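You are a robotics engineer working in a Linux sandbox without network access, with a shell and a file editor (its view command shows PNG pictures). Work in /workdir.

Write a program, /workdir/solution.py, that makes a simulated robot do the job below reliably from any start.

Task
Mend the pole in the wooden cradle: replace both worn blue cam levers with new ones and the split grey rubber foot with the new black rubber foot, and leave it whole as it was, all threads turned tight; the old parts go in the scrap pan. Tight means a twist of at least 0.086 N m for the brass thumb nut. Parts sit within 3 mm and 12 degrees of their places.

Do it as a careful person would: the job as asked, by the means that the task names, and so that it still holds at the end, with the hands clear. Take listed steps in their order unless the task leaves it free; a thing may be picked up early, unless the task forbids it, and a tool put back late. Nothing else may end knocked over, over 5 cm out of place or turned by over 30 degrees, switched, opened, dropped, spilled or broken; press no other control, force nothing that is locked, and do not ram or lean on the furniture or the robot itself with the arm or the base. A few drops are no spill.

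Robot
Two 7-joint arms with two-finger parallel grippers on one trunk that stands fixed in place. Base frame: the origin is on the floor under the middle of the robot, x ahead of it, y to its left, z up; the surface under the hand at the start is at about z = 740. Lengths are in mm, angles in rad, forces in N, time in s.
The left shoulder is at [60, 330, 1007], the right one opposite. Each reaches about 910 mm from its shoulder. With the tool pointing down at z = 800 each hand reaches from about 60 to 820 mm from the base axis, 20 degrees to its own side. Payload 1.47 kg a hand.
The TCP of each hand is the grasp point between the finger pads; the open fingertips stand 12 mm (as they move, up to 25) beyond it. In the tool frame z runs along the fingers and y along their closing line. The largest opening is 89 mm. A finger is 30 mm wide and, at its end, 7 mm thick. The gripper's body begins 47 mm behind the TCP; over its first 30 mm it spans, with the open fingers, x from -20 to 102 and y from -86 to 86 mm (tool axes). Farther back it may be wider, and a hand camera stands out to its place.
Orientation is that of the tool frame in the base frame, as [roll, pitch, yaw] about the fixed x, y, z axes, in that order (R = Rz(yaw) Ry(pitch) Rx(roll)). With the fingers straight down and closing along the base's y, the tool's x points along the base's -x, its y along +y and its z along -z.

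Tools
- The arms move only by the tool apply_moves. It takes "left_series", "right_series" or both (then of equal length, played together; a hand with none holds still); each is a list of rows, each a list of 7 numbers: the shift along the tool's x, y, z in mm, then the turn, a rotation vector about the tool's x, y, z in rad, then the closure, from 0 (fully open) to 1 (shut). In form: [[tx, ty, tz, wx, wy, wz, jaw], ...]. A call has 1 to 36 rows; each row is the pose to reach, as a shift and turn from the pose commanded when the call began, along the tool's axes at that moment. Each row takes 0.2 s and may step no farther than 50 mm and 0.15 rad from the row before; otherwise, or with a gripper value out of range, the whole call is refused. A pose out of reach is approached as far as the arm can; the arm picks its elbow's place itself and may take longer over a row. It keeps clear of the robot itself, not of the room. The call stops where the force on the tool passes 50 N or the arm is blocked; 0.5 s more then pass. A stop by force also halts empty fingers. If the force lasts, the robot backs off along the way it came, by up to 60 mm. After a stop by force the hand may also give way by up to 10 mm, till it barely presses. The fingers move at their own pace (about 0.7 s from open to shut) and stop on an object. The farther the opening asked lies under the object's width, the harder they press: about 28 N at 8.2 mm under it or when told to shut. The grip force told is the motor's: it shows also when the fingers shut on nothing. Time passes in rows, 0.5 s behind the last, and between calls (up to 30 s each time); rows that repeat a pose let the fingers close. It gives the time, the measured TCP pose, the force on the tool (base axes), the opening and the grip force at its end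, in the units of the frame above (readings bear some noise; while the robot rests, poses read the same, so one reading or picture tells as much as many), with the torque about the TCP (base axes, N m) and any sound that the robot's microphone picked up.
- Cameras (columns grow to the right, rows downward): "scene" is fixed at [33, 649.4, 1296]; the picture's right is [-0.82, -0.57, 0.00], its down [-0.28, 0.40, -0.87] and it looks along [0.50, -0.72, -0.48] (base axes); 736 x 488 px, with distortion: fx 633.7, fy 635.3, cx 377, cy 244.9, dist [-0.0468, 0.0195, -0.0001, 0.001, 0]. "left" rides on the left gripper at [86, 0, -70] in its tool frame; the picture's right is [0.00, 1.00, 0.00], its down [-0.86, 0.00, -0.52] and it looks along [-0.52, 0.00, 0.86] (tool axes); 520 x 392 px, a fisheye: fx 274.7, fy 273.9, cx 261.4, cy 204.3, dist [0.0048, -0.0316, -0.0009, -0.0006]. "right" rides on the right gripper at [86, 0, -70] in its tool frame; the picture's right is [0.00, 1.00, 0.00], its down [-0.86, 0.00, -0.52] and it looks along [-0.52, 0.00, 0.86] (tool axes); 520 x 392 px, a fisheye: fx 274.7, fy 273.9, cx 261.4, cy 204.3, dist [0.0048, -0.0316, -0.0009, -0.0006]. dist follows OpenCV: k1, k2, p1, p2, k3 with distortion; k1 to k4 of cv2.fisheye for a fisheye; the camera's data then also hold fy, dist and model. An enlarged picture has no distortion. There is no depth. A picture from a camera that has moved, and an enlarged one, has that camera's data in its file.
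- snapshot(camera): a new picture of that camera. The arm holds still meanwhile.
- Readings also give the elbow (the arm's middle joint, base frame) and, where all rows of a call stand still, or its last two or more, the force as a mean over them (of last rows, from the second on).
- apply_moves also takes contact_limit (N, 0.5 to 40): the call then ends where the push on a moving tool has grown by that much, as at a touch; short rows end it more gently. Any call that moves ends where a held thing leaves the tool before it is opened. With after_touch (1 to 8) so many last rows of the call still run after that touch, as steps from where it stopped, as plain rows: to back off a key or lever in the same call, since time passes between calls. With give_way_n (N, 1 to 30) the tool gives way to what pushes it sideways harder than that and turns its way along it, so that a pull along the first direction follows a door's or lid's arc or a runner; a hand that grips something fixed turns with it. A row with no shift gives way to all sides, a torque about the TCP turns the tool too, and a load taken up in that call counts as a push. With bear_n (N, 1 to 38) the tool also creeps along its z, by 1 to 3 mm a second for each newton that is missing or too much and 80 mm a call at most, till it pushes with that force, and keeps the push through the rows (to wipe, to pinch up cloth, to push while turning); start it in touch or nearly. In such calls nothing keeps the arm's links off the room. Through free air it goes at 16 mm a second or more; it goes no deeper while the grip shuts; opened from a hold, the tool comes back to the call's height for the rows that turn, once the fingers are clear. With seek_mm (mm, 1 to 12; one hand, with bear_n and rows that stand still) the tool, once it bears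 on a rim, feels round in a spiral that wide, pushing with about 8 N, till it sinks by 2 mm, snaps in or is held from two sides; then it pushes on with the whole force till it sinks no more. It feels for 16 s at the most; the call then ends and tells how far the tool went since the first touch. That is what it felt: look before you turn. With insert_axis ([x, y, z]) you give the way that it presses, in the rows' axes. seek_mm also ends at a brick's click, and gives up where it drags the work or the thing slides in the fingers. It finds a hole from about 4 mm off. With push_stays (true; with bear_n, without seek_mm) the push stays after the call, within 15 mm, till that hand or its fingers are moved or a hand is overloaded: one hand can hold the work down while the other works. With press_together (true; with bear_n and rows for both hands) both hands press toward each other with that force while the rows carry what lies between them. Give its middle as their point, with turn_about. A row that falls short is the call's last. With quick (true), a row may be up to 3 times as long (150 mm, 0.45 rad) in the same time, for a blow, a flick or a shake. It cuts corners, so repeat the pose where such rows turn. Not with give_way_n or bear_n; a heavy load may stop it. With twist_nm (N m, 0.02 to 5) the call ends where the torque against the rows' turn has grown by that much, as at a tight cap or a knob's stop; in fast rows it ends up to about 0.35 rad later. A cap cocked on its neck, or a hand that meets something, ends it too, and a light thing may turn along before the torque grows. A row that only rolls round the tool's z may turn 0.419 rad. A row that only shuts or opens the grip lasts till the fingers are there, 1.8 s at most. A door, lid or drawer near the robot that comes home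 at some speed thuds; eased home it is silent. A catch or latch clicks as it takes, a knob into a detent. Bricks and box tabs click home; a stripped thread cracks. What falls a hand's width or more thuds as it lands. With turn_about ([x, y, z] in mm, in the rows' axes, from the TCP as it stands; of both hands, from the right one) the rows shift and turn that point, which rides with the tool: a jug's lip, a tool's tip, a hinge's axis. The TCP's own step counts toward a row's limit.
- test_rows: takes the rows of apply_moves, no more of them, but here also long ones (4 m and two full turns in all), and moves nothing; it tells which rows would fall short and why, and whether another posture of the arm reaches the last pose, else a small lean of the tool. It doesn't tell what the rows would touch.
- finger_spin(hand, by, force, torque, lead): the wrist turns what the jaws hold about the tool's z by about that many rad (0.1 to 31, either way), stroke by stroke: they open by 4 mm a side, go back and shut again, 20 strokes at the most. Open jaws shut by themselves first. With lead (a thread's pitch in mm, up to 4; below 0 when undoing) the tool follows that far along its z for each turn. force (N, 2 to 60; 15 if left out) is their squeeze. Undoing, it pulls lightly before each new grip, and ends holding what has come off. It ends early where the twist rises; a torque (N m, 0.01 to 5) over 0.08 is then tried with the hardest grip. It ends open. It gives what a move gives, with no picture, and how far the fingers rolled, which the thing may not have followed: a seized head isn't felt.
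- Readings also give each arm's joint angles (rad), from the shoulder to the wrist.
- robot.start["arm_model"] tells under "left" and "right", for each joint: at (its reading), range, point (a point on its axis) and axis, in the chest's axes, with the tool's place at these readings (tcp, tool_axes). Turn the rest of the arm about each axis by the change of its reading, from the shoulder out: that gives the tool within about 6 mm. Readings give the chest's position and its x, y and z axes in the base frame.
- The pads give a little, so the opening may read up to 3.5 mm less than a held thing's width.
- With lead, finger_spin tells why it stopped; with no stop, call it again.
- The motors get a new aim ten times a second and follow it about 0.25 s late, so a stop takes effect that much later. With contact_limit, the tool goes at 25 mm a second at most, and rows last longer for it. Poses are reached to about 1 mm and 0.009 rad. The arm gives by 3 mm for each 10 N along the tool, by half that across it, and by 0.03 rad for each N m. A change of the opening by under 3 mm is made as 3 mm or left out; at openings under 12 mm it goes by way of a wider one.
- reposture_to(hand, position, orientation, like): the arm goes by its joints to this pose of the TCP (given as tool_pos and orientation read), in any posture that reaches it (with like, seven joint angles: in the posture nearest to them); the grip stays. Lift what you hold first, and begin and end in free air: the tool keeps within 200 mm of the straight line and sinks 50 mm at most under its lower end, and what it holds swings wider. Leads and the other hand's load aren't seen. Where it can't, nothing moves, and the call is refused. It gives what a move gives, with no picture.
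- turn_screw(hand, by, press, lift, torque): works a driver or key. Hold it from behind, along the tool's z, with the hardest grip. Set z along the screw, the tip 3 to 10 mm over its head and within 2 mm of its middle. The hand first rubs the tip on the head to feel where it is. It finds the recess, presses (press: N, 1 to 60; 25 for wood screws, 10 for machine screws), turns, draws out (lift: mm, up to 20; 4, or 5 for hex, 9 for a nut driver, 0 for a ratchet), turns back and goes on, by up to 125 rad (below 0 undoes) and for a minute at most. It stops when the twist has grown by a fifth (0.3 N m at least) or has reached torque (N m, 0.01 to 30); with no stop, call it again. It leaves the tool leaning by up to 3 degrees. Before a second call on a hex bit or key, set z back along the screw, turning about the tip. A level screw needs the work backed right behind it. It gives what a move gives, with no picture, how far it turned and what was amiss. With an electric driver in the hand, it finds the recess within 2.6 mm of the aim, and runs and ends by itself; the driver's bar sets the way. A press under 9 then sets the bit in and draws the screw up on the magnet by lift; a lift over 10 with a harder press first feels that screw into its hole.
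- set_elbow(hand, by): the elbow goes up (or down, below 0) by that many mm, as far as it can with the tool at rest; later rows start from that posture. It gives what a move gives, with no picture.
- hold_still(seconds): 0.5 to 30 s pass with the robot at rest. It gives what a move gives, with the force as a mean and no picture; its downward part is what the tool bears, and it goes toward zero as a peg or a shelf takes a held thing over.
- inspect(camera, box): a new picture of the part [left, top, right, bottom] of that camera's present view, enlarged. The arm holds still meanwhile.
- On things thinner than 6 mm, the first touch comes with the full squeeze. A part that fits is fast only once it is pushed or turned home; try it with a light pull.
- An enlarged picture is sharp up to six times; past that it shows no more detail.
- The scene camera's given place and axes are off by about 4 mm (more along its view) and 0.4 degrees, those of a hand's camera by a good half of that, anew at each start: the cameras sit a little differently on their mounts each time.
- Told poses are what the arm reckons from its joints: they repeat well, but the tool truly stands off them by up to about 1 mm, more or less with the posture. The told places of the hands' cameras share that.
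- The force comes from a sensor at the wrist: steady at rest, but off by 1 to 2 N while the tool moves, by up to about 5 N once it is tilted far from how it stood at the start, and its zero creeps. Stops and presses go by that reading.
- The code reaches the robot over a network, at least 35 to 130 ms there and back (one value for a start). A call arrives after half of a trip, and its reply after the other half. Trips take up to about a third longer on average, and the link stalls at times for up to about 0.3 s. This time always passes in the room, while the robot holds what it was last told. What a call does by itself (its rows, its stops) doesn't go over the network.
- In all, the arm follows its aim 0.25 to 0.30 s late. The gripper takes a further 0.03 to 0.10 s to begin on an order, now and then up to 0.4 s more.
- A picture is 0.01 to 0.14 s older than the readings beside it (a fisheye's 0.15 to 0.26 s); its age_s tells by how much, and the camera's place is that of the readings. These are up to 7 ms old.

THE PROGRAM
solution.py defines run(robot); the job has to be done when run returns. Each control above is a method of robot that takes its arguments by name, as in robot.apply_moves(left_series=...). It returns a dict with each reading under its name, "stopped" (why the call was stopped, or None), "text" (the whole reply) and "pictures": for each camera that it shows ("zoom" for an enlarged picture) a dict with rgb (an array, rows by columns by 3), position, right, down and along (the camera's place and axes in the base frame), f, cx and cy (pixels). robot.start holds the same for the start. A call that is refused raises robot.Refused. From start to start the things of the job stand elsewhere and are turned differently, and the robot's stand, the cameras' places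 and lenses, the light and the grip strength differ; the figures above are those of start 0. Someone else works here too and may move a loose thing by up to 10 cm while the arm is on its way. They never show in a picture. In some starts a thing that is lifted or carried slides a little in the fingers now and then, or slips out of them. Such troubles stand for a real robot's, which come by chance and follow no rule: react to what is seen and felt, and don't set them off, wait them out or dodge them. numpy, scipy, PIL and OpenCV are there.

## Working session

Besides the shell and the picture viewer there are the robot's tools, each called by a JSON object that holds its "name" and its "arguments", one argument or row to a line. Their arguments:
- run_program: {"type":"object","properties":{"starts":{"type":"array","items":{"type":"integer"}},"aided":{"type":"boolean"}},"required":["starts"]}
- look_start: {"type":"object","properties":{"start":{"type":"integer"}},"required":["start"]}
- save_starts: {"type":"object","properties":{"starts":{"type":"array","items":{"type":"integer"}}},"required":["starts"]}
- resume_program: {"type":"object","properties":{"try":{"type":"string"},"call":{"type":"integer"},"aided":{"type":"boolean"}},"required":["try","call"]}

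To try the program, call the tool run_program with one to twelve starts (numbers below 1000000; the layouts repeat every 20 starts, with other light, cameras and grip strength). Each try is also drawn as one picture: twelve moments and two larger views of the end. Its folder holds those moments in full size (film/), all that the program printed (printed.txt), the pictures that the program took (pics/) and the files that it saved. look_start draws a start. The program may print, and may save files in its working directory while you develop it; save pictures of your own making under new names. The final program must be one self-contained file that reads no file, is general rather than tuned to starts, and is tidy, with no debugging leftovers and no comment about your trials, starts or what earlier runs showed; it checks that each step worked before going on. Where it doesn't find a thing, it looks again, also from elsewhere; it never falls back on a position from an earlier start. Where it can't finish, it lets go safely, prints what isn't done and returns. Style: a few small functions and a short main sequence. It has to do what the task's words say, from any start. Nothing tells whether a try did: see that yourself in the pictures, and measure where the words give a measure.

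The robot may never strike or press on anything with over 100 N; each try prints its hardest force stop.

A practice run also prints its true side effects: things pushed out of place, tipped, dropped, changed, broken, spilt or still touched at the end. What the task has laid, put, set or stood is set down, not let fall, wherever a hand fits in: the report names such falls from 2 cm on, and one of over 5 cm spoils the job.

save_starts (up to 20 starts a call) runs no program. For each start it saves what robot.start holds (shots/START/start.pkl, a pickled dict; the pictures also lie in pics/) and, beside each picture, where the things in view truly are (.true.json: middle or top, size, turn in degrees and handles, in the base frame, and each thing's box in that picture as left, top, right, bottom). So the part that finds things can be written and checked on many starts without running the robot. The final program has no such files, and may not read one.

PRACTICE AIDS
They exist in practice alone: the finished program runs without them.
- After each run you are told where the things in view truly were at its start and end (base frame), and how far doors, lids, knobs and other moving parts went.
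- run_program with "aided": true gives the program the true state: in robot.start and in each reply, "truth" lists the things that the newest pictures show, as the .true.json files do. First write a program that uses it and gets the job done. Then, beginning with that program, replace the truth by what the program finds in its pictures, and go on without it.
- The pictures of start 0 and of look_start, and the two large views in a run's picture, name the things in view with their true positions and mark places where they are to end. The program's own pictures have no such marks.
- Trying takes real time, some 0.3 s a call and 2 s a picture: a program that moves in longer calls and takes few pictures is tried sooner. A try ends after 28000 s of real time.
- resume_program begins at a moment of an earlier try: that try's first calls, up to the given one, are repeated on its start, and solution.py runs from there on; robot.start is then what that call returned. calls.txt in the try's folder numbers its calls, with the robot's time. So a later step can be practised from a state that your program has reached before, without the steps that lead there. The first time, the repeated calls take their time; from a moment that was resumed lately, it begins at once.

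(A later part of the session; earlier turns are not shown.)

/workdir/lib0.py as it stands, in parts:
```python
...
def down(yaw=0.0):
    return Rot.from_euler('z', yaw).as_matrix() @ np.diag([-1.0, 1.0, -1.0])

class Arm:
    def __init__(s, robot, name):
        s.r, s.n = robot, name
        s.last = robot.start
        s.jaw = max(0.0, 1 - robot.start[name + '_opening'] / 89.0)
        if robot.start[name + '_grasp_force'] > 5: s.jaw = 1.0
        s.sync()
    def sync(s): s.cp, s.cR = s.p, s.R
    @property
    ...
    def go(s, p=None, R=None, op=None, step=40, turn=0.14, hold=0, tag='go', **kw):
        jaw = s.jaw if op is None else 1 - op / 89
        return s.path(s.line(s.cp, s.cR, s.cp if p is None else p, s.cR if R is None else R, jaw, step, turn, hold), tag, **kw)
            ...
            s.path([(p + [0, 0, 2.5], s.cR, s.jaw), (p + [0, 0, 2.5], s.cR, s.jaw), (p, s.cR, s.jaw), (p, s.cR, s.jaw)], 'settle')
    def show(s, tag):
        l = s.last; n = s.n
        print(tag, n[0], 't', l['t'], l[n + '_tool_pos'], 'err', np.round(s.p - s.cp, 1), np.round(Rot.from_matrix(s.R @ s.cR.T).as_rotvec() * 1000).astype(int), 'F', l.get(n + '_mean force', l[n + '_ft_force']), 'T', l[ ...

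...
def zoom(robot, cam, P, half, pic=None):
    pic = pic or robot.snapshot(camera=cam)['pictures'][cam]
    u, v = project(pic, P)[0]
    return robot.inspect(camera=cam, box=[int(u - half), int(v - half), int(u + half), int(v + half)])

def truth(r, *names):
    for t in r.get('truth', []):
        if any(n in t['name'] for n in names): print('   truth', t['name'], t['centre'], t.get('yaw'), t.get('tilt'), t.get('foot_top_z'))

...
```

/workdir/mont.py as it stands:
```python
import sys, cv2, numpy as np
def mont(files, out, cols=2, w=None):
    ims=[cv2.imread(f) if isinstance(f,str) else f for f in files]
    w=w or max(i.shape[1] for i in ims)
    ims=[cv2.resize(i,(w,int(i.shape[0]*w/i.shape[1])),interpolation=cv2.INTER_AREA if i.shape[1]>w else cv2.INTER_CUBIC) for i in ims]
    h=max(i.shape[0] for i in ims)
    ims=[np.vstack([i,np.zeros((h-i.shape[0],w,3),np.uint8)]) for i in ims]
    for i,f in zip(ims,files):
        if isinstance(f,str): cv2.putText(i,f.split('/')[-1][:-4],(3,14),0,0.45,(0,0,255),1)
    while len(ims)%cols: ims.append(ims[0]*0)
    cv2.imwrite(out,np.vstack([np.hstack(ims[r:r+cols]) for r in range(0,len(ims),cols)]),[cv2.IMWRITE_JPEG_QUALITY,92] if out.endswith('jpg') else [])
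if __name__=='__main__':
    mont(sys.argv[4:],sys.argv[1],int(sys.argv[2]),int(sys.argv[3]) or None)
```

```bash
cd /workdir; head -50 runs/005_start0/printed.txt | grep -vE "\-5[56].0, 805|\-3[78].0, 799" | cut -c1-150; P=runs/005_start0/pics; ls $P/*zoom.png | wc -l; F=($(ls $P/*zoom.png)); python3 mont.py tmp/a.jpg 3 520 ${F[1]} ${F[2]} ${F[3]} ${F[4]} ${F[6]} ${F[12]} ${F[14]} ${F[15]} ${F[16]} ${F[17]} ${F[5]} ${F[8]}
```

```text
go l t 244.6 [486.2, 20.4, 832.8] err [0.2 0.4 0.8] [-4  4 -4] F [-0.2, 0.1, 0.4] T [0.0, -0.03, -0.01] op 25.7 0.0  
go l t 245.8 [486.0, 20.4, 832.7] err [0.  0.4 0.7] [-4  4 -2] F [-0.21, -0.07, 0.38] T [0.02, -0.05, -0.01] op 15.6 28.4  
go l t 248.1 [485.9, 20.5, 845.2] err [-0.1  0.5  0.2] [-4  2 -2] F [-0.23, 0.05, 0.21] T [-0.02, -0.01, -0.02] op 15.6 27.8  
   truth brass thumb nut [486.0, 20.0, 822.0] -140.0 0 [816.0, 828.0]
   truth worn blue cam lever [486.0, 38.0, 797.0] -83.0 11 [783.0, 811.0]
go l t 249.0 [486.4, 20.1, 860.5] err [0.4 0.1 0.5] [-4  2 -2] F [-0.2, 0.2, -0.1] T [-0.01, -0.03, -0.01] op 15.6 27.6  
go l t 250.2 [409.5, 20.8, 860.5] err [-0.5  0.8  0.5] [-4  4 -2] F [0.0, -0.1, 0.2] T [0.03, -0.02, -0.01] op 15.6 27.7  
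go l t 251.3 [409.9, 20.8, 794.9] err [-0.1  0.8 -0.1] [-4  4 -2] F [-0.3, 0.3, 0.0] T [-0.04, -0.03, 0.0] op 15.6 27.7  
go l t 253.8 [410.2, 20.5, 784.1] err [0. 0. 0.] [0 0 0] F [-0.1, 0.3, 0.8] T [-0.05, -0.03, -0.01] op 15.6 28.3 stopped in row 10 (left hand): the fo
go l t 255.2 [410.3, 20.5, 784.1] err [0.1 0.  0. ] [0 0 0] F [-0.21, 0.11, 0.49] T [-0.03, -0.06, 0.0] op 29.6 0.1  
go l t 256.1 [409.1, 20.0, 850.5] err [-0.9  0.   0.5] [-2 -2  1] F [-0.1, 0.1, 0.1] T [0.0, -0.02, 0.0] op 29.6 0.1  
go l t 259.2 [494.4, 56.9, 870.6] err [-0.6 -0.1  0.6] [ 5 -2  2] F [-0.4, 0.0, 0.2] T [0.01, -0.08, -0.01] op 21.4 0.1  
   truth worn blue cam lever [486.0, 38.0, 797.0] -83.0 11 [783.0, 811.0]
go l t 262.2 [492.0, 56.9, 823.0] err [0. 0. 0.] [0 0 0] F [-0.2, 0.1, 0.4] T [-0.02, -0.04, -0.01] op 21.4 0.0 stopped in row 10 (left hand): the for
   truth worn blue cam lever [486.0, 38.0, 797.0] -83.0 11 [783.0, 811.0]
go l t 263.8 [491.5, 56.9, 823.1] err [-0.5  0.   0.1] [ 0  2 -1] F [-1.32, 0.23, 0.73] T [0.0, 0.0, -0.07] op 5.5 26.1  
   truth worn blue cam lever [487.0, 38.0, 798.0] -84.0 9 [784.0, 811.0]
go l t 265.6 [492.4, 56.9, 826.7] err [ 0.4  0.  -0.3] [ 2  2 -1] F [-2.1, 0.59, -0.57] T [0.06, 0.01, -0.11] op 5.5 26.7  
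   truth brass thumb nut [411.0, 20.0, 761.0] -140.0 0 [755.0, 767.0]
   truth brass thumb nut [488.0, -55.0, 809.0] -90.0 4 [802.0, 815.0]
   truth worn blue cam lever [488.0, 38.0, 801.0] -84.0 9 [788.0, 814.0]
   truth worn blue cam lever [490.0, -37.0, 802.0] -90.0 4 [793.0, 812.0]
go l t 267.5 [492.2, 57.2, 830.4] err [ 0.2  0.3 -0.6] [0 0 1] F [-0.6, -0.24, -0.63] T [0.06, -0.04, -0.01] op 5.5 26.3  
   truth brass thumb nut [411.0, 20.0, 761.0] -140.0 0 [755.0, 767.0]
   truth brass thumb nut [488.0, -55.0, 809.0] -90.0 4 [802.0, 815.0]
   truth worn blue cam lever [488.0, 38.0, 805.0] -84.0 9 [792.0, 818.0]
   truth worn blue cam lever [490.0, -37.0, 803.0] -90.0 4 [793.0, 812.0]
go l t 269.3 [492.7, 57.2, 834.2] err [ 0.7  0.3 -0.8] [2 0 0] F [-0.31, 0.53, -1.0] T [0.09, -0.06, -0.01] op 5.5 26.0  
   truth brass thumb nut [411.0, 20.0, 761.0] -140.0 0 [755.0, 767.0]
   truth brass thumb nut [489.0, -55.0, 813.0] -90.0 6 [806.0, 820.0]
   truth worn blue cam lever [488.0, 38.0, 809.0] -84.0 9 [795.0, 822.0]
   truth worn blue cam lever [490.0, -37.0, 806.0] -90.0 6 [796.0, 817.0]
go l t 271.1 [492.2, 56.9, 838.2] err [ 0.2  0.  -0.8] [0 0 0] F [-1.13, 0.27, 0.17] T [0.01, -0.03, -0.05] op 5.5 26.5  
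   truth brass thumb nut [411.0, 20.0, 761.0] -140.0 0 [755.0, 767.0]
   truth worn blue cam lever [488.0, 38.0, 813.0] -84.0 9 [800.0, 826.0]
go l t 272.9 [492.8, 57.2, 842.9] err [ 0.8  0.3 -0.1] [0 0 0] F [-0.2, 0.07, 0.2] T [0.02, -0.03, -0.02] op 5.5 27.2  
   truth brass thumb nut [411.0, 20.0, 761.0] -140.0 0 [755.0, 767.0]
   truth worn blue cam lever [488.0, 38.0, 817.0] -84.0 9 [804.0, 831.0]
go l t 273.8 [493.6, 56.9, 869.9] err [ 0.6 -0.1 -0.1] [0 0 0] F [-0.1, 0.0, 0.2] T [0.02, -0.03, -0.01] op 5.5 26.7  
   truth worn blue cam lever [489.0, 38.0, 845.0] -84.0 9 [831.0, 858.0]
19grep: warning: stray \ before -
```

View /workdir/tmp/a.jpg

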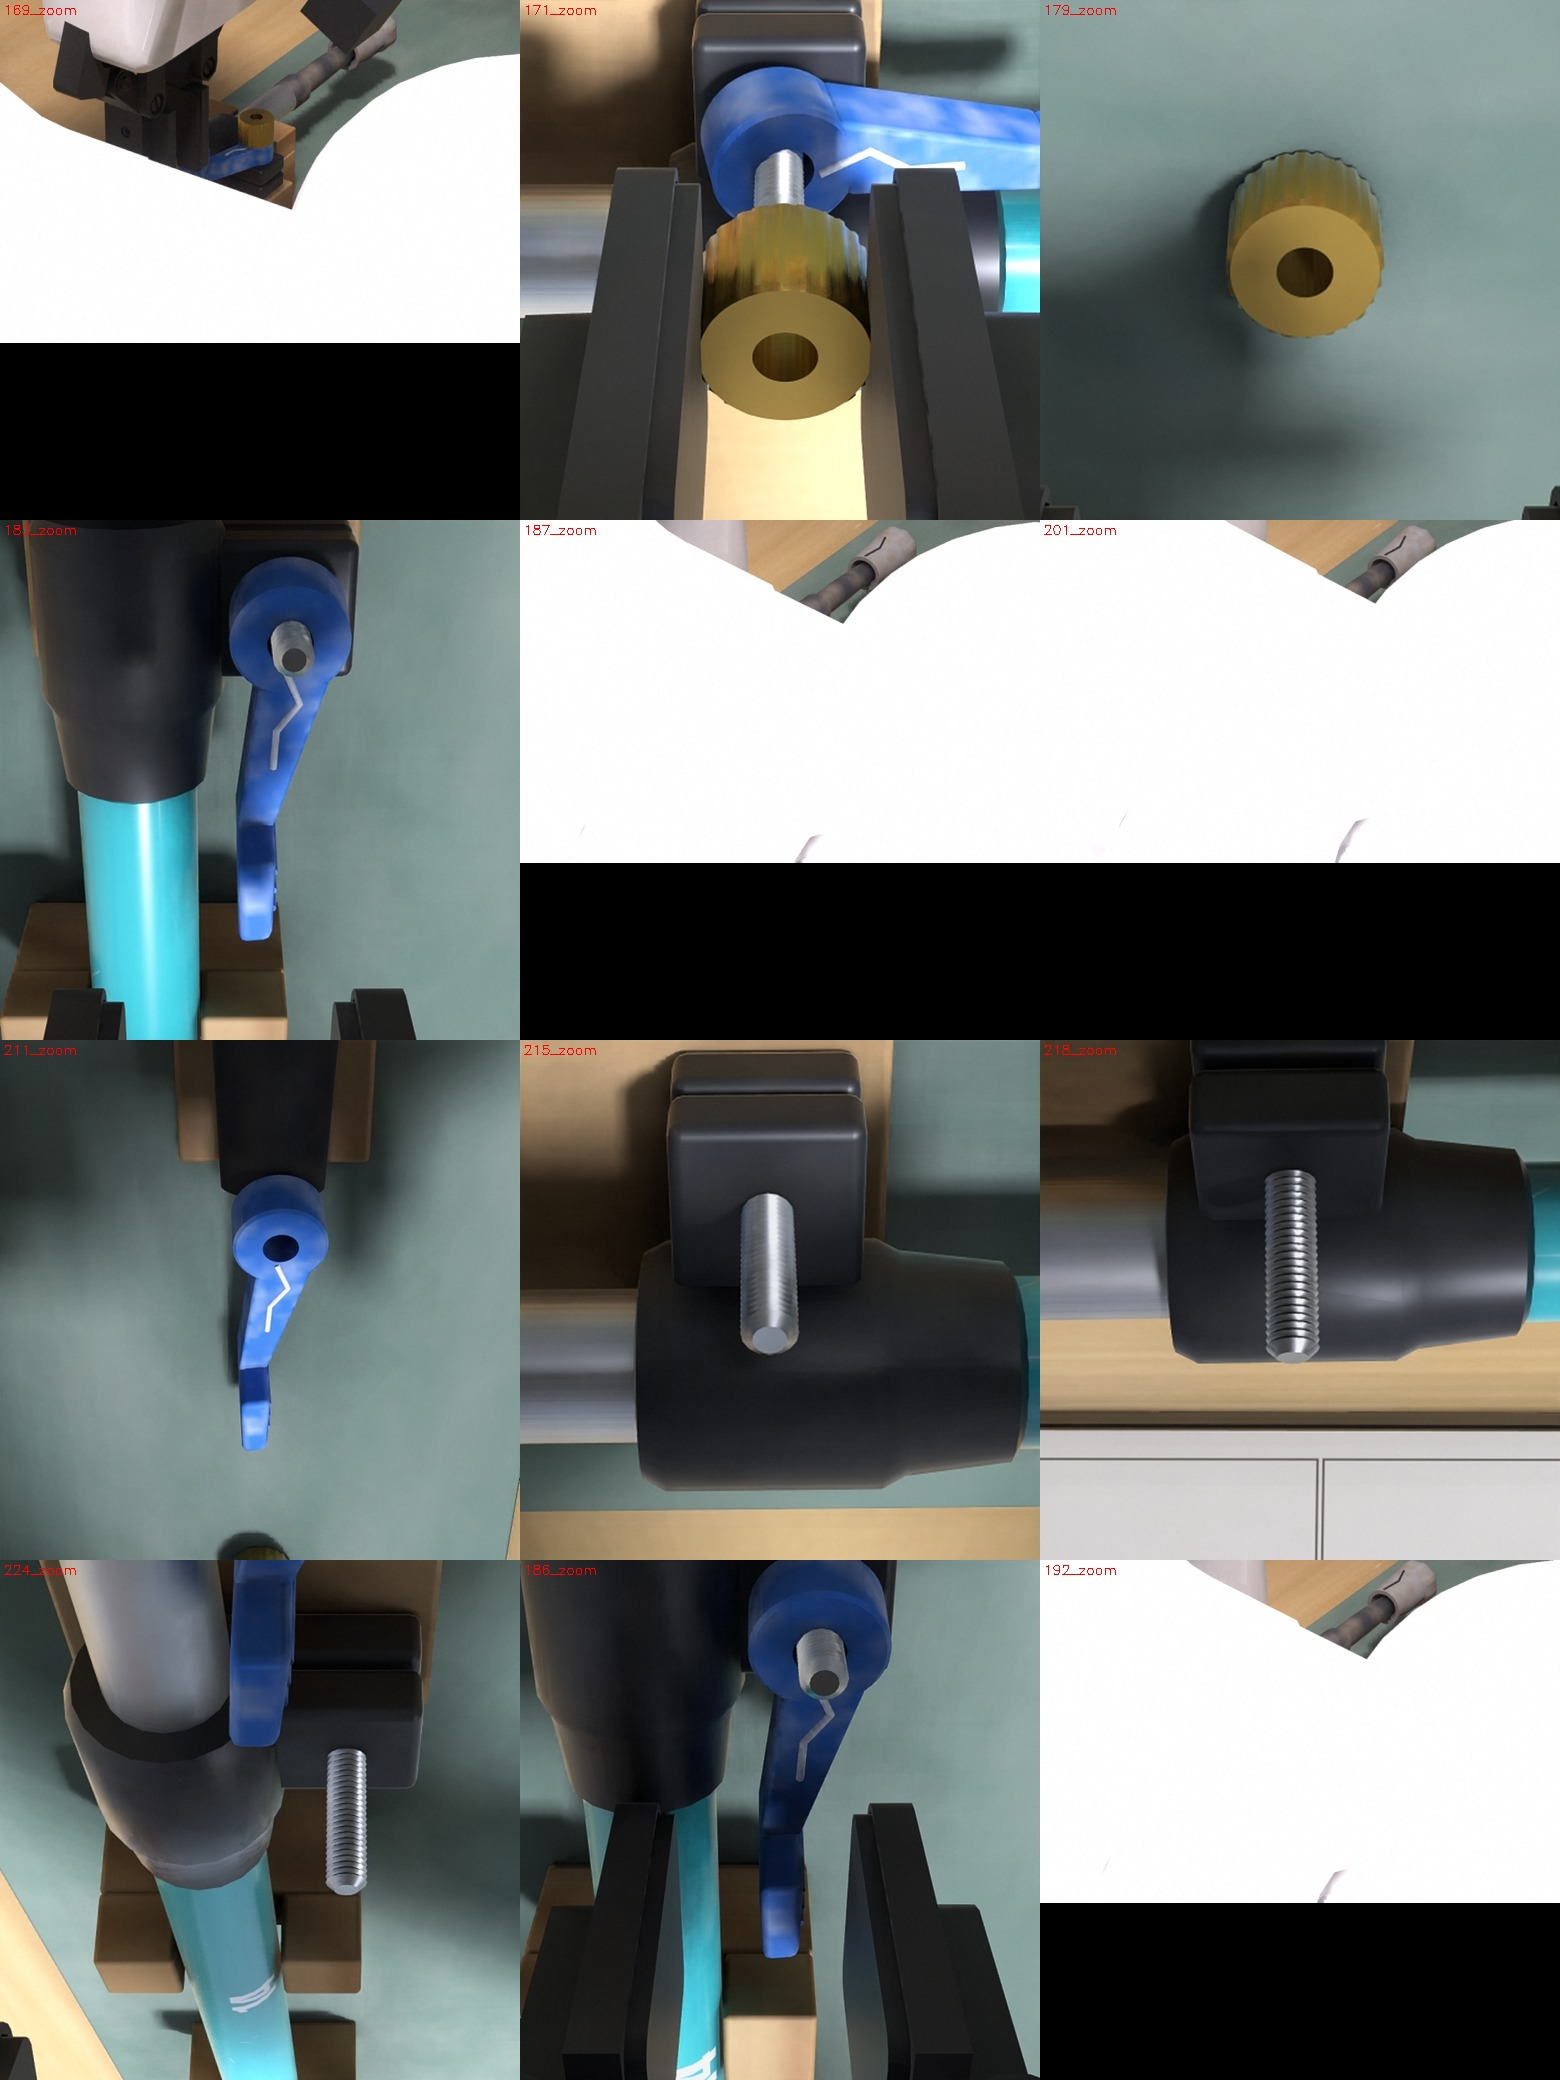

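```bash
cd /workdir; cat lib0.py > solution.py; cat >> solution.py <<'EOF'

def run(robot):
    L, R = Arm(robot, 'left'), Arm(robot, 'right')
    Q = down(np.pi / 2)
    L.go([408 + 86, 128, 900], down(0))
    L.go([408 + 75, 128, 835], down(0))
    zoom(robot, 'left', [408, 128, 770], 50)
    L.go([408 + 75, 128, 900], down(0))
    L.go([508, 155, 900], Q, op=40)
    R.go([508, -184, 900], Q, op=45)
    print(L.last['text']); print(R.last['text'])
    zoom(robot, 'right', [508, -170, 787], 50)
    L.go([508, 155, 805], step=8, contact_limit=4)
    L.go(op=0, hold=2)
    R.go([508, -184, 805], step=8, contact_limit=4)
    R.go(op=0, hold=2)
    zoom(robot, 'right', [508, -170, 787], 80)
    for k in range(10):
        R.go(R.cp + [0, -3.5, 0], step=1, hold=2)
        L.last = R.last; L.show('   L')
        if k % 3 == 0: truth(robot.snapshot(camera='right'), 'grey', 'nut')
    R.go(R.cp + [0, 0, 60])
    truth(zoom(robot, 'right', [508, -170, 787], 70), 'grey', 'nut')
    R.go([490, -390, 865])
    robot.snapshot(camera='right')
    R.go([490, -390, 810])
    R.go([490, -390, 770], step=2, contact_limit=2)
    R.go(op=40, hold=2)
    R.go([490, -390, 880])
    robot.snapshot(camera='right')
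    R.go([508, -80, 880])
    zoom(robot, 'right', [508, -160, 787], 60)
    R.go([508, -180, 830], down(0))
    zoom(robot, 'right', [508, -160, 787], 70)
    R.go([508, -180, 880], Q)
    R.go([408, -10, 880], Q)
    zoom(robot, 'right', [408, -90, 767], 50)
    R.go([408, -90, 830], Q)
    zoom(robot, 'right', [408, -90, 767], 50)
    R.go([408, -90, 785], step=4, contact_limit=3)
    R.go(op=0, hold=2)
    R.go([408, -90, 840], step=10)
    R.go([508, -225, 840])
    truth(zoom(robot, 'right', [508, -210, 810], 90), 'black')
    R.go([508, -225, 805], step=5, hold=2)
    truth(zoom(robot, 'right', [508, -210, 787], 90), 'black')
    for k in range(16):
        R.go(R.cp + [0, 3.2, 0], step=1, hold=2)
        L.last = R.last; L.show('   L')
        if k % 3 == 0 or k > 12: truth(robot.snapshot(camera='right'), 'black', 'nut')
        if R.last['right_mean force'][1] < -38: break
    R.go(op=40, hold=2)
    R.go(R.cp + [0, 0, 60])
    L.go(op=40, hold=2)
    L.go(L.cp + [0, 0, 80])
    R.go([508, -80, 880])
    truth(zoom(robot, 'right', [508, -160, 787], 60), 'black', 'nut')
EOF
```

```text
(no output)
```

{"name": "run_program", "arguments": {
  "starts": [0],
  "aided": true
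}}

```text
start 0: the program crashed; ended at 63 s after 49 calls; force stops 0; side effects: hire pole is still touched; picture: runs/006_start0/film.png
truly, at the start (base frame, mm): white cam lever middle [410.0, 228.0, 770.0], turned -90.0 degrees; white cam lever middle [410.0, 128.0, 770.0], turned -90.0 degrees; brass thumb nut middle [486.0, 20.0, 805.0], turned -90.0 degrees; brass thumb nut middle [486.0, -55.0, 805.0], turned -90.0 degrees; black rubber foot middle [408.0, -90.0, 767.0], turned -90.0 degrees; worn blue cam lever middle [488.0, 38.0, 799.0], turned -90.0 degrees; worn blue cam lever middle [488.0, -37.0, 799.0], turned -90.0 degrees; split grey rubber foot middle [508.0, -184.0, 787.0], turned 180.0 degrees; scrap pan middle [507.0, -390.0, 773.0], turned 86.0 degrees; teal hire pole middle [500.0, 135.0, 793.0], turned -90.0 degrees; pole service board middle [458.0, 40.0, 769.0], turned -90.0 degrees
truly, at the end (base frame, mm): white cam lever middle [410.0, 228.0, 770.0], turned -90.0 degrees; white cam lever middle [410.0, 128.0, 770.0], turned -90.0 degrees; brass thumb nut middle [487.0, 20.0, 805.0], turned -90.0 degrees; brass thumb nut middle [487.0, -55.0, 805.0], turned -90.0 degrees; black rubber foot middle [408.0, -90.0, 767.0], turned -90.0 degrees; worn blue cam lever middle [489.0, 39.0, 799.0], turned -90.0 degrees; worn blue cam lever middle [489.0, -36.0, 799.0], turned -90.0 degrees; split grey rubber foot middle [509.0, -184.0, 787.0], turned -180.0 degrees; scrap pan middle [507.0, -390.0, 773.0], turned 86.0 degrees; teal hire pole middle [501.0, 135.0, 793.0], turned -90.0 degrees; pole service board middle [458.0, 40.0, 769.0], turned -90.0 degrees; pole leaflet middle [794.0, 89.0, 873.0], turned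 -93.0 degrees
805.0] -90.0 0 [799.0, 811.0]
   truth split grey rubber foot [509.0, -184.0, 787.0] -148.0 90 [775.0, 798.0]
go r t 43.4 [468.7, -227.2, 977.8] err [-39.3  -8.2 112.8] [  -6   17 -414] F [0.0, -0.2, 0.2] T [0.02, 0.0, 0.0] op 0.0 22.6  
   truth brass thumb nut [487.0, 20.0, 805.0] -90.0 0 [799.0, 811.0]
   truth brass thumb nut [487.0, -55.0, 805.0] -90.0 0 [799.0, 811.0]
   truth split grey rubber foot [508.0, -184.0, 787.0] 159.0 90 [775.0, 798.0]
go r t 45.8 [398.4, -350.2, 980.1] err [-91.6  39.8 115.1] [  -6   17 -414] F [0.1, -0.3, -0.2] T [0.04, 0.01, 0.0] op 0.0 21.5  
go r t 46.6 [397.1, -348.2, 976.0] err [-92.9  41.8 166. ] [  -7   17 -412] F [-0.1, -0.1, -0.1] T [0.0, -0.01, 0.0] op 0.0 21.6  
go r t 48.0 [395.9, -347.1, 972.1] err [-94.1  42.9 202.1] [ -11   25 -420] F [0.1, 0.0, 0.2] T [-0.01, 0.02, 0.0] op 0.0 21.2  
go r t 49.6 [395.9, -347.1, 972.1] err [-94.1  42.9 202.1] [ -11   25 -420] F [0.07, -0.03, 0.0] T [-0.01, 0.01, 0.0] op 40.2 0.0  
go r t 51.5 [398.3, -346.8, 1081.1] err [-91.7  43.2 201.1] [ -11   24 -422] F [-0.3, -0.1, 0.1] T [0.0, -0.04, 0.0] op 40.2 0.0  
go r t 53.9 [523.0, -105.8, 1074.3] err [ 15.  -25.8 194.3] [ -13   30 -427] F [-0.2, -0.1, -0.2] T [0.0, -0.02, 0.0] op 40.2 0.1  
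go r t 57.7 [480.2, -198.0, 1026.9] err [-27.8 -18.  196.9] [ -14   25 -429] F [0.2, -0.3, 0.0] T [0.05, 0.04, 0.0] op 40.2 0.1  
go r t 60.8 [481.9, -196.8, 1077.9] err [-26.1 -16.8 197.9] [ -16   25 -422] F [-0.3, -0.2, -0.1] T [0.02, -0.04, -0.01] op 40.2 0.2  
go r t 62.7 [461.8, -1.0, 1075.9] err [ 53.8   9.  195.9] [ -13   26 -429] F [-0.3, -0.3, 0.1] T [0.05, -0.06, 0.01] op 40.2 0.0  
Traceback (most recent call last):
  File "solution.py", line 106, in run
    zoom(robot, 'right', [408, -90, 767], 50)
    ~~~~^^^^^^^^^^^^^^^^^^^^^^^^^^^^^^^^^^^^^
  File "solution.py", line 62, in zoom
    return robot.inspect(camera=cam, box=[int(u - half), int(v - half), int(u + half), int(v + half)])
           ~~~~~~~~~~~~~^^^^^^^^^^^^^^^^^^^^^^^^^^^^^^^^^^^^^^^^^^^^^^^^^^^^^^^^^^^^^^^^^^^^^^^^^^^^^^
Refused: -3 is not a number from 0 to 392
```

```bash
cd /workdir; head -62 runs/006_start0/printed.txt | cut -c1-170 | grep -v truth | head -52
```

```text
go l t 1.8 [494.8, 128.0, 900.5] err [0.8 0.  0.5] [1 1 2] F [-0.1, -0.1, 0.4] T [0.02, -0.01, -0.01] op 88.9 0.0  
go l t 2.8 [482.7, 128.5, 834.8] err [-0.3  0.5 -0.2] [1 0 2] F [-0.1, 0.1, 0.1] T [-0.01, 0.0, 0.0] op 88.9 0.1  
go l t 3.8 [482.6, 128.4, 900.2] err [-0.4  0.4  0.2] [ 1 -2  2] F [-0.3, -0.2, 0.0] T [0.03, -0.03, -0.02] op 88.9 0.1  
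go l t 6.8 [508.3, 155.4, 899.8] err [ 0.3  0.4 -0.2] [2 4 5] F [-0.2, 0.0, 0.2] T [0.01, -0.02, -0.01] op 39.8 0.1  
go r t 9.6 [482.6, -192.2, 931.9] err [-25.4  -8.2  31.9] [  -1   -4 -392] F [0.3, 0.0, 0.2] T [-0.01, 0.06, 0.01] op 45.2 0.1  
t: 6.8
left_tool_pos: [508.3, 155.4, 899.8]
left_orientation: [3.138, 0.002, -1.566]
left_ft_force: [-0.2, 0.0, 0.2]
left_wrist_torque: [0.01, -0.02, -0.01]
left_opening: 39.8
left_grasp_force: 0.1
left_joint angles: [0.738, 0.126, -0.379, 2.103, 0.058, 0.927, -1.237]
left_elbow: [136.1, 287.0, 1291.9]
right_tool_pos: [407.7, -218.6, 1030.2]
right_orientation: [3.14, 0.0, 3.14]
right_ft_force: [0.2, -0.1, 0.0]
right_wrist_torque: [0.01, 0.02, 0.0]
right_opening: 88.9
right_grasp_force: 0.1
right_joint angles: [1.372, -0.63, -0.824, 2.215, -0.454, 1.405, -2.405]
right_elbow: [69.0, -479.0, 1265.1]
left joints allow a turn about the tool's z of: [1.745, -4.363]
chest position: [-0.1, 0.1, 1007.0]
chest axes: [[1.0, 0.0, 0.0], [0.0, 1.0, 0.0], [0.0, 0.0, 1.0]]
t: 9.6
left_tool_pos: [508.0, 155.1, 899.7]
left_orientation: [3.14, 0.0, -1.569]
left_ft_force: [0.0, -0.1, 0.2]
left_wrist_torque: [0.03, 0.01, -0.01]
left_opening: 39.8
left_grasp_force: 0.0
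left_joint angles: [0.74, 0.124, -0.377, 2.105, 0.058, 0.925, -1.239]
left_elbow: [136.1, 287.0, 1291.9]
right_tool_pos: [482.6, -192.2, 931.9]
right_orientation: [-3.138, 0.0, -1.963]
right_ft_force: [0.3, 0.0, 0.2]
right_wrist_torque: [-0.01, 0.06, 0.01]
right_opening: 45.2
right_grasp_force: 0.1
right_joint angles: [2.393, -1.81, -0.956, 2.063, -1.504, 2.222, -3.06]
right_elbow: [303.0, -497.1, 967.0]
right hand out of reach, approached as far as the arm can: row 10 (row 10: joint 7 at its end (1 is at the shoulder); short by 14.0 mm and 0.14 rad)
right joints allow a turn about the tool's z of: [6.109, 0.0]
chest position: [-0.1, 0.1, 1007.0]
chest axes: [[1.0, 0.0001, 0.0], [-0.0001, 1.0, 0.0], [0.0, 0.0, 1.0]]
go l t 14.1 [507.9, 154.9, 804.4] err [-0.1 -0.1 -0.6] [2 4 2] F [0.1, -0.1, 0.3] T [0.02, 0.03, 0.0] op 39.8 0.0  
go l t 15.7 [507.8, 155.0, 804.6] err [-0.2  0.  -0.4] [2 4 2] F [-0.16, -0.05, 0.49] T [0.27, 0.07, 0.09] op 17.9 27.3  
go r t 16.8 [482.1, -193.9, 920.4] err [-25.9  -9.9 115.4] [  -1   11 -396] F [0.1, -0.2, 0.1] T [0.03, 0.02, 0.0] op 45.2 0.0  
go r t 18.4 [481.8, -193.6, 920.9] err [-26.2  -9.6 115.9] [  -4    5 -396] F [0.22, -0.22, -0.09] T [0.04, 0.05, 0.0] op 0.0 21.6  
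go r t 20.3 [480.6, -196.8, 920.5] err [-27.4  -9.3 115.5] [  -4    7 -394] F [-0.01, -0.12, -0.06] T [0.01, 0.02, 0.0] op 0.0 21.5  
   L l t 20.3 [507.9, 154.9, 804.6] err [-0.1 -0.1 -0.4] [3 4 2] F [-0.59, 0.21, 0.8] T [-0.2, 0.03, -0.14] op 17.9 27.9  
```

```bash
cd /workdir; python3 -c "
import pickle,numpy as np
for i in range(20):
    s=pickle.load(open(f'shots/{i}/start.pkl','rb')); print(i,s['left_joint angles'],s['right_joint angles'],s['left_orientation'],s['right_orientation'], s['pictures']['left']['f'],s['pictures']['right']['f'],s['pictures']['left']['rgb'].shape)
"
python3 - <<'EOF'
s=open('lib0.py').read()
a=s.index('class Arm'); b=s.index('    def show')
s=s[:a]+'''def pose_R(yaw, lean=0.0, side=0.0):
    return down(yaw) @ Rot.from_rotvec([side, lean, 0]).as_matrix()

class Arm:
    def __init__(s, robot, name):
        s.r, s.n = robot, name
        s.last = robot.start
        s.op = robot.start[name + '_opening']
        if robot.start[name + '_grasp_force'] > 5: s.op = 0
        s.sync()
    def sync(s):
        s.cp, s.cR = s.p, s.R
        y = np.arctan2(-s.R[0, 1], s.R[1, 1])
        j7 = s.last[s.n + '_joint angles'][6]
        guess = (j7 + 2.6) * (1 if s.n == 'left' else -1)
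        s.yaw = guess + (y - guess + np.pi) % (2 * np.pi) - np.pi
        s.lean = 0.0
    @property
    def p(s): return np.array(s.last[s.n + '_tool_pos'], float)
    @property
    def R(s): return Rot.from_euler('xyz', s.last[s.n + '_orientation']).as_matrix()
    def path(s, poses, tag='go', **kw):
        rows = []
        for p, yaw, lean, op in poses:
            rows.append([float(v) for v in [*(s.cR.T @ (np.array(p, float) - s.cp)), *Rot.from_matrix(s.cR.T @ pose_R(yaw, lean)).as_rotvec(), min(1, max(0, 1 - op / 89))]])
        s.last = s.r.apply_moves(**{s.n + '_series': rows}, **kw)
        p0 = s.cp
        s.cp, s.yaw, s.lean, s.op = np.array(poses[-1][0], float), *poses[-1][1:]
        s.cR = pose_R(s.yaw, s.lean)
        if 'out of reach' in s.last['text']: print(s.last['text'].split('out of reach')[1][:200])
        if s.last['stopped']:
            d = s.cp - p0
            if 'twist_nm' in kw or np.linalg.norm(d) < 0.1: s.sync()
            else: s.cp = p0 + d * ((s.p - p0) @ d) / (d @ d)
        elif 'bear_n' in kw: s.cp = s.p
        s.show(tag)
        return s.last
    def go(s, p=None, yaw=None, lean=None, op=None, step=40, turn=0.14, hold=0, tag='go', **kw):
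        a = np.r_[s.cp, s.yaw, s.lean]
        b = np.r_[s.cp if p is None else p, s.yaw if yaw is None else yaw, s.lean if lean is None else lean]
        op = s.op if op is None else op
        n = int(max(1, np.ceil(np.linalg.norm((b - a)[:3]) / step), np.ceil(np.linalg.norm((b - a)[3:]) / turn)))
        poses = [(q[:3], q[3], q[4], op) for q in [a + (b - a) * k / n for k in list(range(1, n + 1)) + [n] * hold]]
        m = 20 if abs(b[3] - a[3]) > 3 else 36
        for i in range(0, len(poses), m):
            s.path(poses[i:i + m], tag, **kw)
            if s.last['stopped']: break
        return s.last
'''+s[b:]
s=s.replace("""    return robot.inspect(camera=cam, box=[int(u - half), int(v - half), int(u + half), int(v + half)])""","""    u, v = np.clip(u, half, 520 - half), np.clip(v, half, 392 - half)
    return robot.inspect(camera=cam, box=[int(u - half), int(v - half), int(u + half), int(v + half)])""")
s=s.replace("'op', l[n + '_opening']","'j7', l[n + '_joint angles'][6], 'op', l[n + '_opening']")
open('lib0.py','w').write(s)
EOF
cat lib0.py > solution.py; cat >> solution.py <<'EOF'

def run(robot):
    L, R = Arm(robot, 'left'), Arm(robot, 'right')
    Q = np.pi / 2
    L.go([508, 155, 900], Q, op=40)
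    R.go([508, -184, 900], -Q, op=45)
    zoom(robot, 'right', [508, -170, 787], 50)
    L.go([508, 155, 805], step=8, contact_limit=4)
    L.go(op=0, hold=2)
    R.go([508, -184, 805], step=8, contact_limit=4)
    R.go(op=0, hold=2)
    zoom(robot, 'right', [508, -170, 787], 80)
    for k in range(10):
        R.go(R.cp + [0, -3.5, 0], step=1, hold=2)
        L.last = R.last; L.show('   L')
        if k % 3 == 0: truth(robot.snapshot(camera='right'), 'grey', 'nut')
    R.go(R.cp + [0, 0, 60])
    truth(zoom(robot, 'right', [508, -170, 787], 70), 'grey', 'nut')
    R.go([490, -390, 865])
    robot.snapshot(camera='right')
    R.go([490, -390, 810])
    R.go([490, -390, 770], step=2, contact_limit=2)
    R.go(op=40, hold=2)
    R.go([490, -390, 880])
    robot.snapshot(camera='right')
    R.go([508, -230, 860])
    zoom(robot, 'right', [508, -160, 787], 60)
    R.go([508, -180, 830], 0)
    zoom(robot, 'right', [508, -160, 787], 70)
    R.go([508, -180, 880], -Q)
    R.go([408, -160, 860])
    zoom(robot, 'right', [408, -90, 767], 50)
    R.go([408, -95, 830])
    zoom(robot, 'right', [408, -90, 767], 50)
    R.go([408, -95, 785], step=4, contact_limit=3)
    R.go(op=0, hold=2)
    R.go([408, -95, 840], step=10)
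    R.go([508, -230, 840])
    truth(zoom(robot, 'right', [508, -210, 810], 70), 'black')
    R.go([508, -230, 805], step=5, hold=2)
    truth(zoom(robot, 'right', [508, -205, 787], 70), 'black')
    for k in range(16):
        R.go(R.cp + [0, 3.2, 0], step=1, hold=2)
        L.last = R.last; L.show('   L')
        if k % 3 == 0 or k > 12: truth(robot.snapshot(camera='right'), 'black', 'nut')
        if R.last['right_mean force'][1] < -38: break
    R.go(op=40, hold=2)
    R.go(R.cp + [0, 0, 60])
    L.go(op=40, hold=2)
    L.go(L.cp + [0, 0, 80])
    R.go([508, -230, 860])
    truth(zoom(robot, 'right', [508, -160, 787], 60), 'black', 'nut')
EOF
```

```text
0 [0.883, -0.295, -0.216, 2.018, -0.063, 1.412, -2.456] [1.372, -0.632, -0.824, 2.215, -0.454, 1.405, -2.403] [3.141, 0.0, -3.142] [3.14, 0.0, 3.14] 274.7 274.7 (392, 520, 3)
1 [0.983, -0.782, -0.546, 2.201, -0.375, 1.639, -2.594] [0.632, -0.166, 0.066, 1.953, 0.01, 1.354, -2.447] [3.141, 0.0, 3.14] [-3.142, 0.0, -3.14] 274.7 274.7 (392, 520, 3)
2 [0.641, -0.384, -0.257, 2.025, -0.096, 1.491, -2.731] [1.45, -0.361, -0.871, 2.053, -0.281, 1.337, -2.461] [-3.141, 0.0, -3.14] [-3.141, 0.0, 3.141] 274.7 274.7 (392, 520, 3)
3 [1.07, -0.501, -0.41, 2.115, -0.194, 1.494, -2.416] [1.583, -0.819, -1.04, 2.108, -0.682, 1.538, -2.393] [3.141, 0.0, -3.138] [3.141, 0.0, 3.141] 274.7 274.7 (392, 520, 3)
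4 [1.087, -0.543, -0.424, 2.122, -0.215, 1.524, -2.412] [0.824, -0.258, -0.157, 1.873, -0.04, 1.524, -2.466] [-3.141, 0.0, -3.142] [-3.141, 0.0, -3.141] 274.7 274.7 (392, 520, 3)
5 [1.169, -0.686, -0.621, 2.04, -0.379, 1.681, -2.52] [0.684, -0.22, -0.014, 1.963, -0.003, 1.398, -2.47] [-3.14, 0.0, -3.14] [3.142, 0.0, -3.142] 274.7 274.7 (392, 520, 3)
6 [1.466, -0.827, -0.744, 2.037, -0.534, 1.752, -2.337] [0.798, -0.243, -0.124, 2.019, -0.031, 1.363, -2.457] [3.14, 0.002, -3.142] [3.142, 0.002, -3.141] 274.7 274.7 (392, 520, 3)
7 [-1.068, -0.476, 0.757, 2.039, 0.321, 1.468, 2.733] [0.513, 0.026, 0.096, 1.808, -0.003, 1.307, -2.534] [3.141, 0.0, 3.136] [-3.141, 0.0, -3.14] 274.7 274.7 (392, 520, 3)
8 [-0.628, -0.447, 0.478, 2.18, 0.204, 1.368, 2.909] [0.632, -0.152, 0.059, 1.747, 0.009, 1.546, -2.452] [-3.142, 0.0, -3.141] [3.142, 0.0, 3.141] 274.7 274.7 (392, 520, 3)
9 [1.262, -0.473, -0.873, 2.112, -0.365, 1.361, -2.616] [1.133, -0.511, -0.442, 2.026, -0.211, 1.585, -2.402] [-3.141, 0.002, 3.142] [-3.14, 0.0, 3.142] 274.7 274.7 (392, 520, 3)
10 [1.101, -0.67, -0.426, 2.094, -0.26, 1.667, -2.4] [0.963, -0.333, -0.291, 1.946, -0.094, 1.517, -2.45] [-3.14, 0.0, -3.133] [3.142, 0.0, -3.141] 274.7 274.7 (392, 520, 3)
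11 [0.894, -0.581, -0.506, 2.25, -0.272, 1.419, -2.639] [0.494, 0.101, 0.162, 1.499, -0.016, 1.543, -2.487] [3.141, 0.0, 3.141] [-3.141, 0.0, 3.141] 274.7 274.7 (392, 520, 3)
12 [1.124, -0.225, -0.677, 1.908, -0.141, 1.412, -2.658] [1.03, -0.398, -0.36, 2.03, -0.138, 1.491, -2.435] [3.141, 0.0, -3.14] [-3.14, -0.002, -3.14] 274.7 274.7 (392, 520, 3)
13 [1.178, -0.499, -0.953, 2.122, -0.412, 1.344, -2.756] [0.789, -0.265, -0.127, 1.993, -0.033, 1.412, -2.47] [3.141, 0.0, -3.14] [3.14, 0.0, -3.14] 274.7 274.7 (392, 520, 3)
14 [1.464, -0.33, -0.89, 2.072, -0.264, 1.292, -2.466] [1.028, -0.492, -0.374, 2.068, -0.173, 1.536, -2.44] [-3.142, 0.0, 3.142] [3.14, 0.002, -3.141] 274.7 274.7 (392, 520, 3)
15 [0.674, -0.319, -0.271, 2.19, -0.087, 1.26, -2.695] [0.997, -0.442, -0.344, 2.037, -0.145, 1.525, -2.45] [-3.142, 0.0, -3.14] [3.141, 0.0, 3.141] 274.7 274.7 (392, 520, 3)
16 [0.93, -0.185, -0.415, 1.96, -0.077, 1.353, -2.604] [1.634, -0.763, -0.939, 1.977, -0.595, 1.658, -2.347] [3.141, 0.0, -3.142] [3.141, 0.0, 3.141] 274.7 274.7 (392, 520, 3)
17 [1.229, -0.7, -0.667, 2.089, -0.41, 1.63, -2.48] [0.618, -0.173, 0.066, 1.808, 0.009, 1.504, -2.457] [3.142, 0.0, -3.14] [-3.14, 0.003, 3.14] 274.7 274.7 (392, 520, 3)
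18 [1.07, -0.51, -0.407, 2.107, -0.194, 1.508, -2.421] [1.408, -0.524, -0.845, 2.154, -0.391, 1.37, -2.426] [-3.14, 0.0, -3.142] [3.141, 0.0, -3.14] 274.7 274.7 (392, 520, 3)
19 [-0.993, -0.447, 0.771, 2.136, 0.314, 1.347, 2.796] [0.723, 0.009, 0.082, 1.621, 0.0, 1.511, -2.337] [3.14, 0.0, -3.141] [3.141, 0.0, -3.14] 274.7 274.7 (392, 520, 3)
```

{"name": "run_program", "arguments": {
  "starts": [0],
  "aided": true
}}

```text
start 0: the program ran to its end; ended at 102 s after 87 calls; force stops 0; side effects: none; picture: runs/007_start0/film.png
truly, at the start (base frame, mm): white cam lever middle [410.0, 228.0, 770.0], turned -90.0 degrees; white cam lever middle [410.0, 128.0, 770.0], turned -90.0 degrees; brass thumb nut middle [486.0, 20.0, 805.0], turned -90.0 degrees; brass thumb nut middle [486.0, -55.0, 805.0], turned -90.0 degrees; black rubber foot middle [408.0, -90.0, 767.0], turned -90.0 degrees; worn blue cam lever middle [488.0, 38.0, 799.0], turned -90.0 degrees; worn blue cam lever middle [488.0, -37.0, 799.0], turned -90.0 degrees; split grey rubber foot middle [508.0, -184.0, 787.0], turned 180.0 degrees; scrap pan middle [507.0, -390.0, 773.0], turned 86.0 degrees; teal hire pole middle [500.0, 135.0, 793.0], turned -90.0 degrees; pole service board middle [458.0, 40.0, 769.0], turned -90.0 degrees
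truly, at the end (base frame, mm): white cam lever middle [410.0, 228.0, 770.0], turned -90.0 degrees; white cam lever middle [410.0, 128.0, 770.0], turned -90.0 degrees; brass thumb nut middle [486.0, 21.0, 805.0], turned -90.0 degrees; brass thumb nut middle [486.0, -54.0, 805.0], turned -90.0 degrees; black rubber foot middle [508.0, -185.0, 786.0], turned 0.0 degrees; worn blue cam lever middle [488.0, 39.0, 799.0], turned -90.0 degrees; worn blue cam lever middle [488.0, -36.0, 799.0], turned -90.0 degrees; split grey rubber foot middle [488.0, -388.0, 769.0], turned 161.0 degrees; scrap pan middle [507.0, -390.0, 773.0], turned 86.0 degrees; teal hire pole middle [500.0, 136.0, 793.0], turned -90.0 degrees; pole service board middle [458.0, 40.0, 769.0], turned -90.0 degrees; pole leaflet middle [794.0, 89.0, 873.0], turned -93.0 degrees; green hiking shorts middle [529.0, -642.0, 773.0], its own corners (two of the hem, then the upper outer ends) [[482.0, -632.0, 741.0], [487.0, -749.0, 741.0], [596.0, -764.0, 745.0], [622.0, -615.0, 743.0]], the middle of its top edge [551.0, -719.0, 741.0], 19% lying open
.0] -90.0 0 [799.0, 811.0]
   truth brass thumb nut [487.0, -54.0, 805.0] -90.0 0 [799.0, 811.0]
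   truth black rubber foot [508.0, -184.0, 786.0] 42.0 90 [775.0, 798.0]
go r t 91.0 [507.9, -189.5, 805.2] err [-0.1 -4.3  0.2] [-5 -2 -3] F [-0.25, -7.32, 1.88] T [-0.02, -0.04, 0.01] j7 -1.581 op 22.6 28.2  
   L l t 91.0 [507.8, 156.3, 804.8] err [-0.2  1.3 -0.2] [3 2 2] F [-0.13, 2.81, 0.38] T [-0.37, 0.03, -0.13] j7 -1.278 op 17.9 27.8  
   truth brass thumb nut [487.0, 21.0, 805.0] -90.0 0 [799.0, 811.0]
   truth brass thumb nut [487.0, -54.0, 805.0] -90.0 0 [799.0, 811.0]
   truth black rubber foot [508.0, -184.0, 786.0] -79.0 90 [775.0, 798.0]
go r t 92.9 [508.1, -189.3, 805.1] err [ 0.1 -7.3  0.1] [-9  1 -8] F [-0.86, -11.41, 2.04] T [-0.09, -0.03, 0.02] j7 -1.576 op 22.6 27.7  
   L l t 92.9 [507.8, 156.2, 804.8] err [-0.2  1.2 -0.2] [3 2 2] F [-0.05, 3.11, 0.4] T [0.05, 0.01, -0.09] j7 -1.278 op 17.9 27.4  
   truth brass thumb nut [487.0, 21.0, 805.0] -90.0 0 [799.0, 811.0]
   truth brass thumb nut [487.0, -54.0, 805.0] -90.0 0 [799.0, 811.0]
   truth black rubber foot [508.0, -184.0, 786.0] -98.0 90 [775.0, 798.0]
go r t 94.7 [508.2, -189.2, 805.1] err [  0.2 -10.4   0.1] [-14  -1 -12] F [-0.3, -15.27, 2.46] T [-0.18, -0.02, 0.0] j7 -1.566 op 22.6 28.0  
   L l t 94.7 [507.9, 156.2, 804.8] err [-0.1  1.2 -0.2] [5 2 2] F [-0.05, 3.22, 0.46] T [0.07, 0.0, 0.06] j7 -1.276 op 17.9 28.1  
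   truth brass thumb nut [487.0, 21.0, 805.0] -90.0 0 [799.0, 811.0]
   truth brass thumb nut [487.0, -54.0, 805.0] -90.0 0 [799.0, 811.0]
   truth black rubber foot [508.0, -184.0, 786.0] -91.0 89 [775.0, 798.0]
go r t 97.2 [508.1, -190.0, 805.3] err [  0.1 -11.2   0.3] [-14  -1 -12] F [-0.2, -0.78, -0.11] T [0.07, -0.01, 0.0] j7 -1.564 op 39.4 0.0  
go r t 98.1 [507.8, -178.7, 864.4] err [-0.2  0.1 -0.6] [-1 -4 -2] F [0.0, -0.2, -0.4] T [0.03, 0.0, 0.02] j7 -1.435 op 39.4 0.0  
go l t 99.5 [507.8, 155.7, 804.8] err [-0.2  0.7 -0.2] [3 2 1] F [-0.2, 0.02, 0.4] T [0.03, -0.03, 0.0] j7 -1.276 op 40.6 0.0  
go l t 100.5 [507.3, 156.1, 884.6] err [-0.7  1.1 -0.4] [3 1 1] F [-0.3, -0.1, 0.0] T [0.02, -0.05, 0.0] j7 -1.229 op 40.6 0.1  
go r t 101.4 [508.0, -230.5, 860.0] err [ 0.  -0.5  0. ] [ 0 -2 -2] F [0.0, -0.4, 0.0] T [0.06, 0.01, 0.0] j7 -1.517 op 39.4 0.2  
   truth brass thumb nut [486.0, 21.0, 805.0] -90.0 0 [799.0, 811.0]
   truth brass thumb nut [486.0, -54.0, 805.0] -90.0 0 [799.0, 811.0]
   truth black rubber foot [508.0, -185.0, 786.0] 0.0 90 [775.0, 798.0]
```

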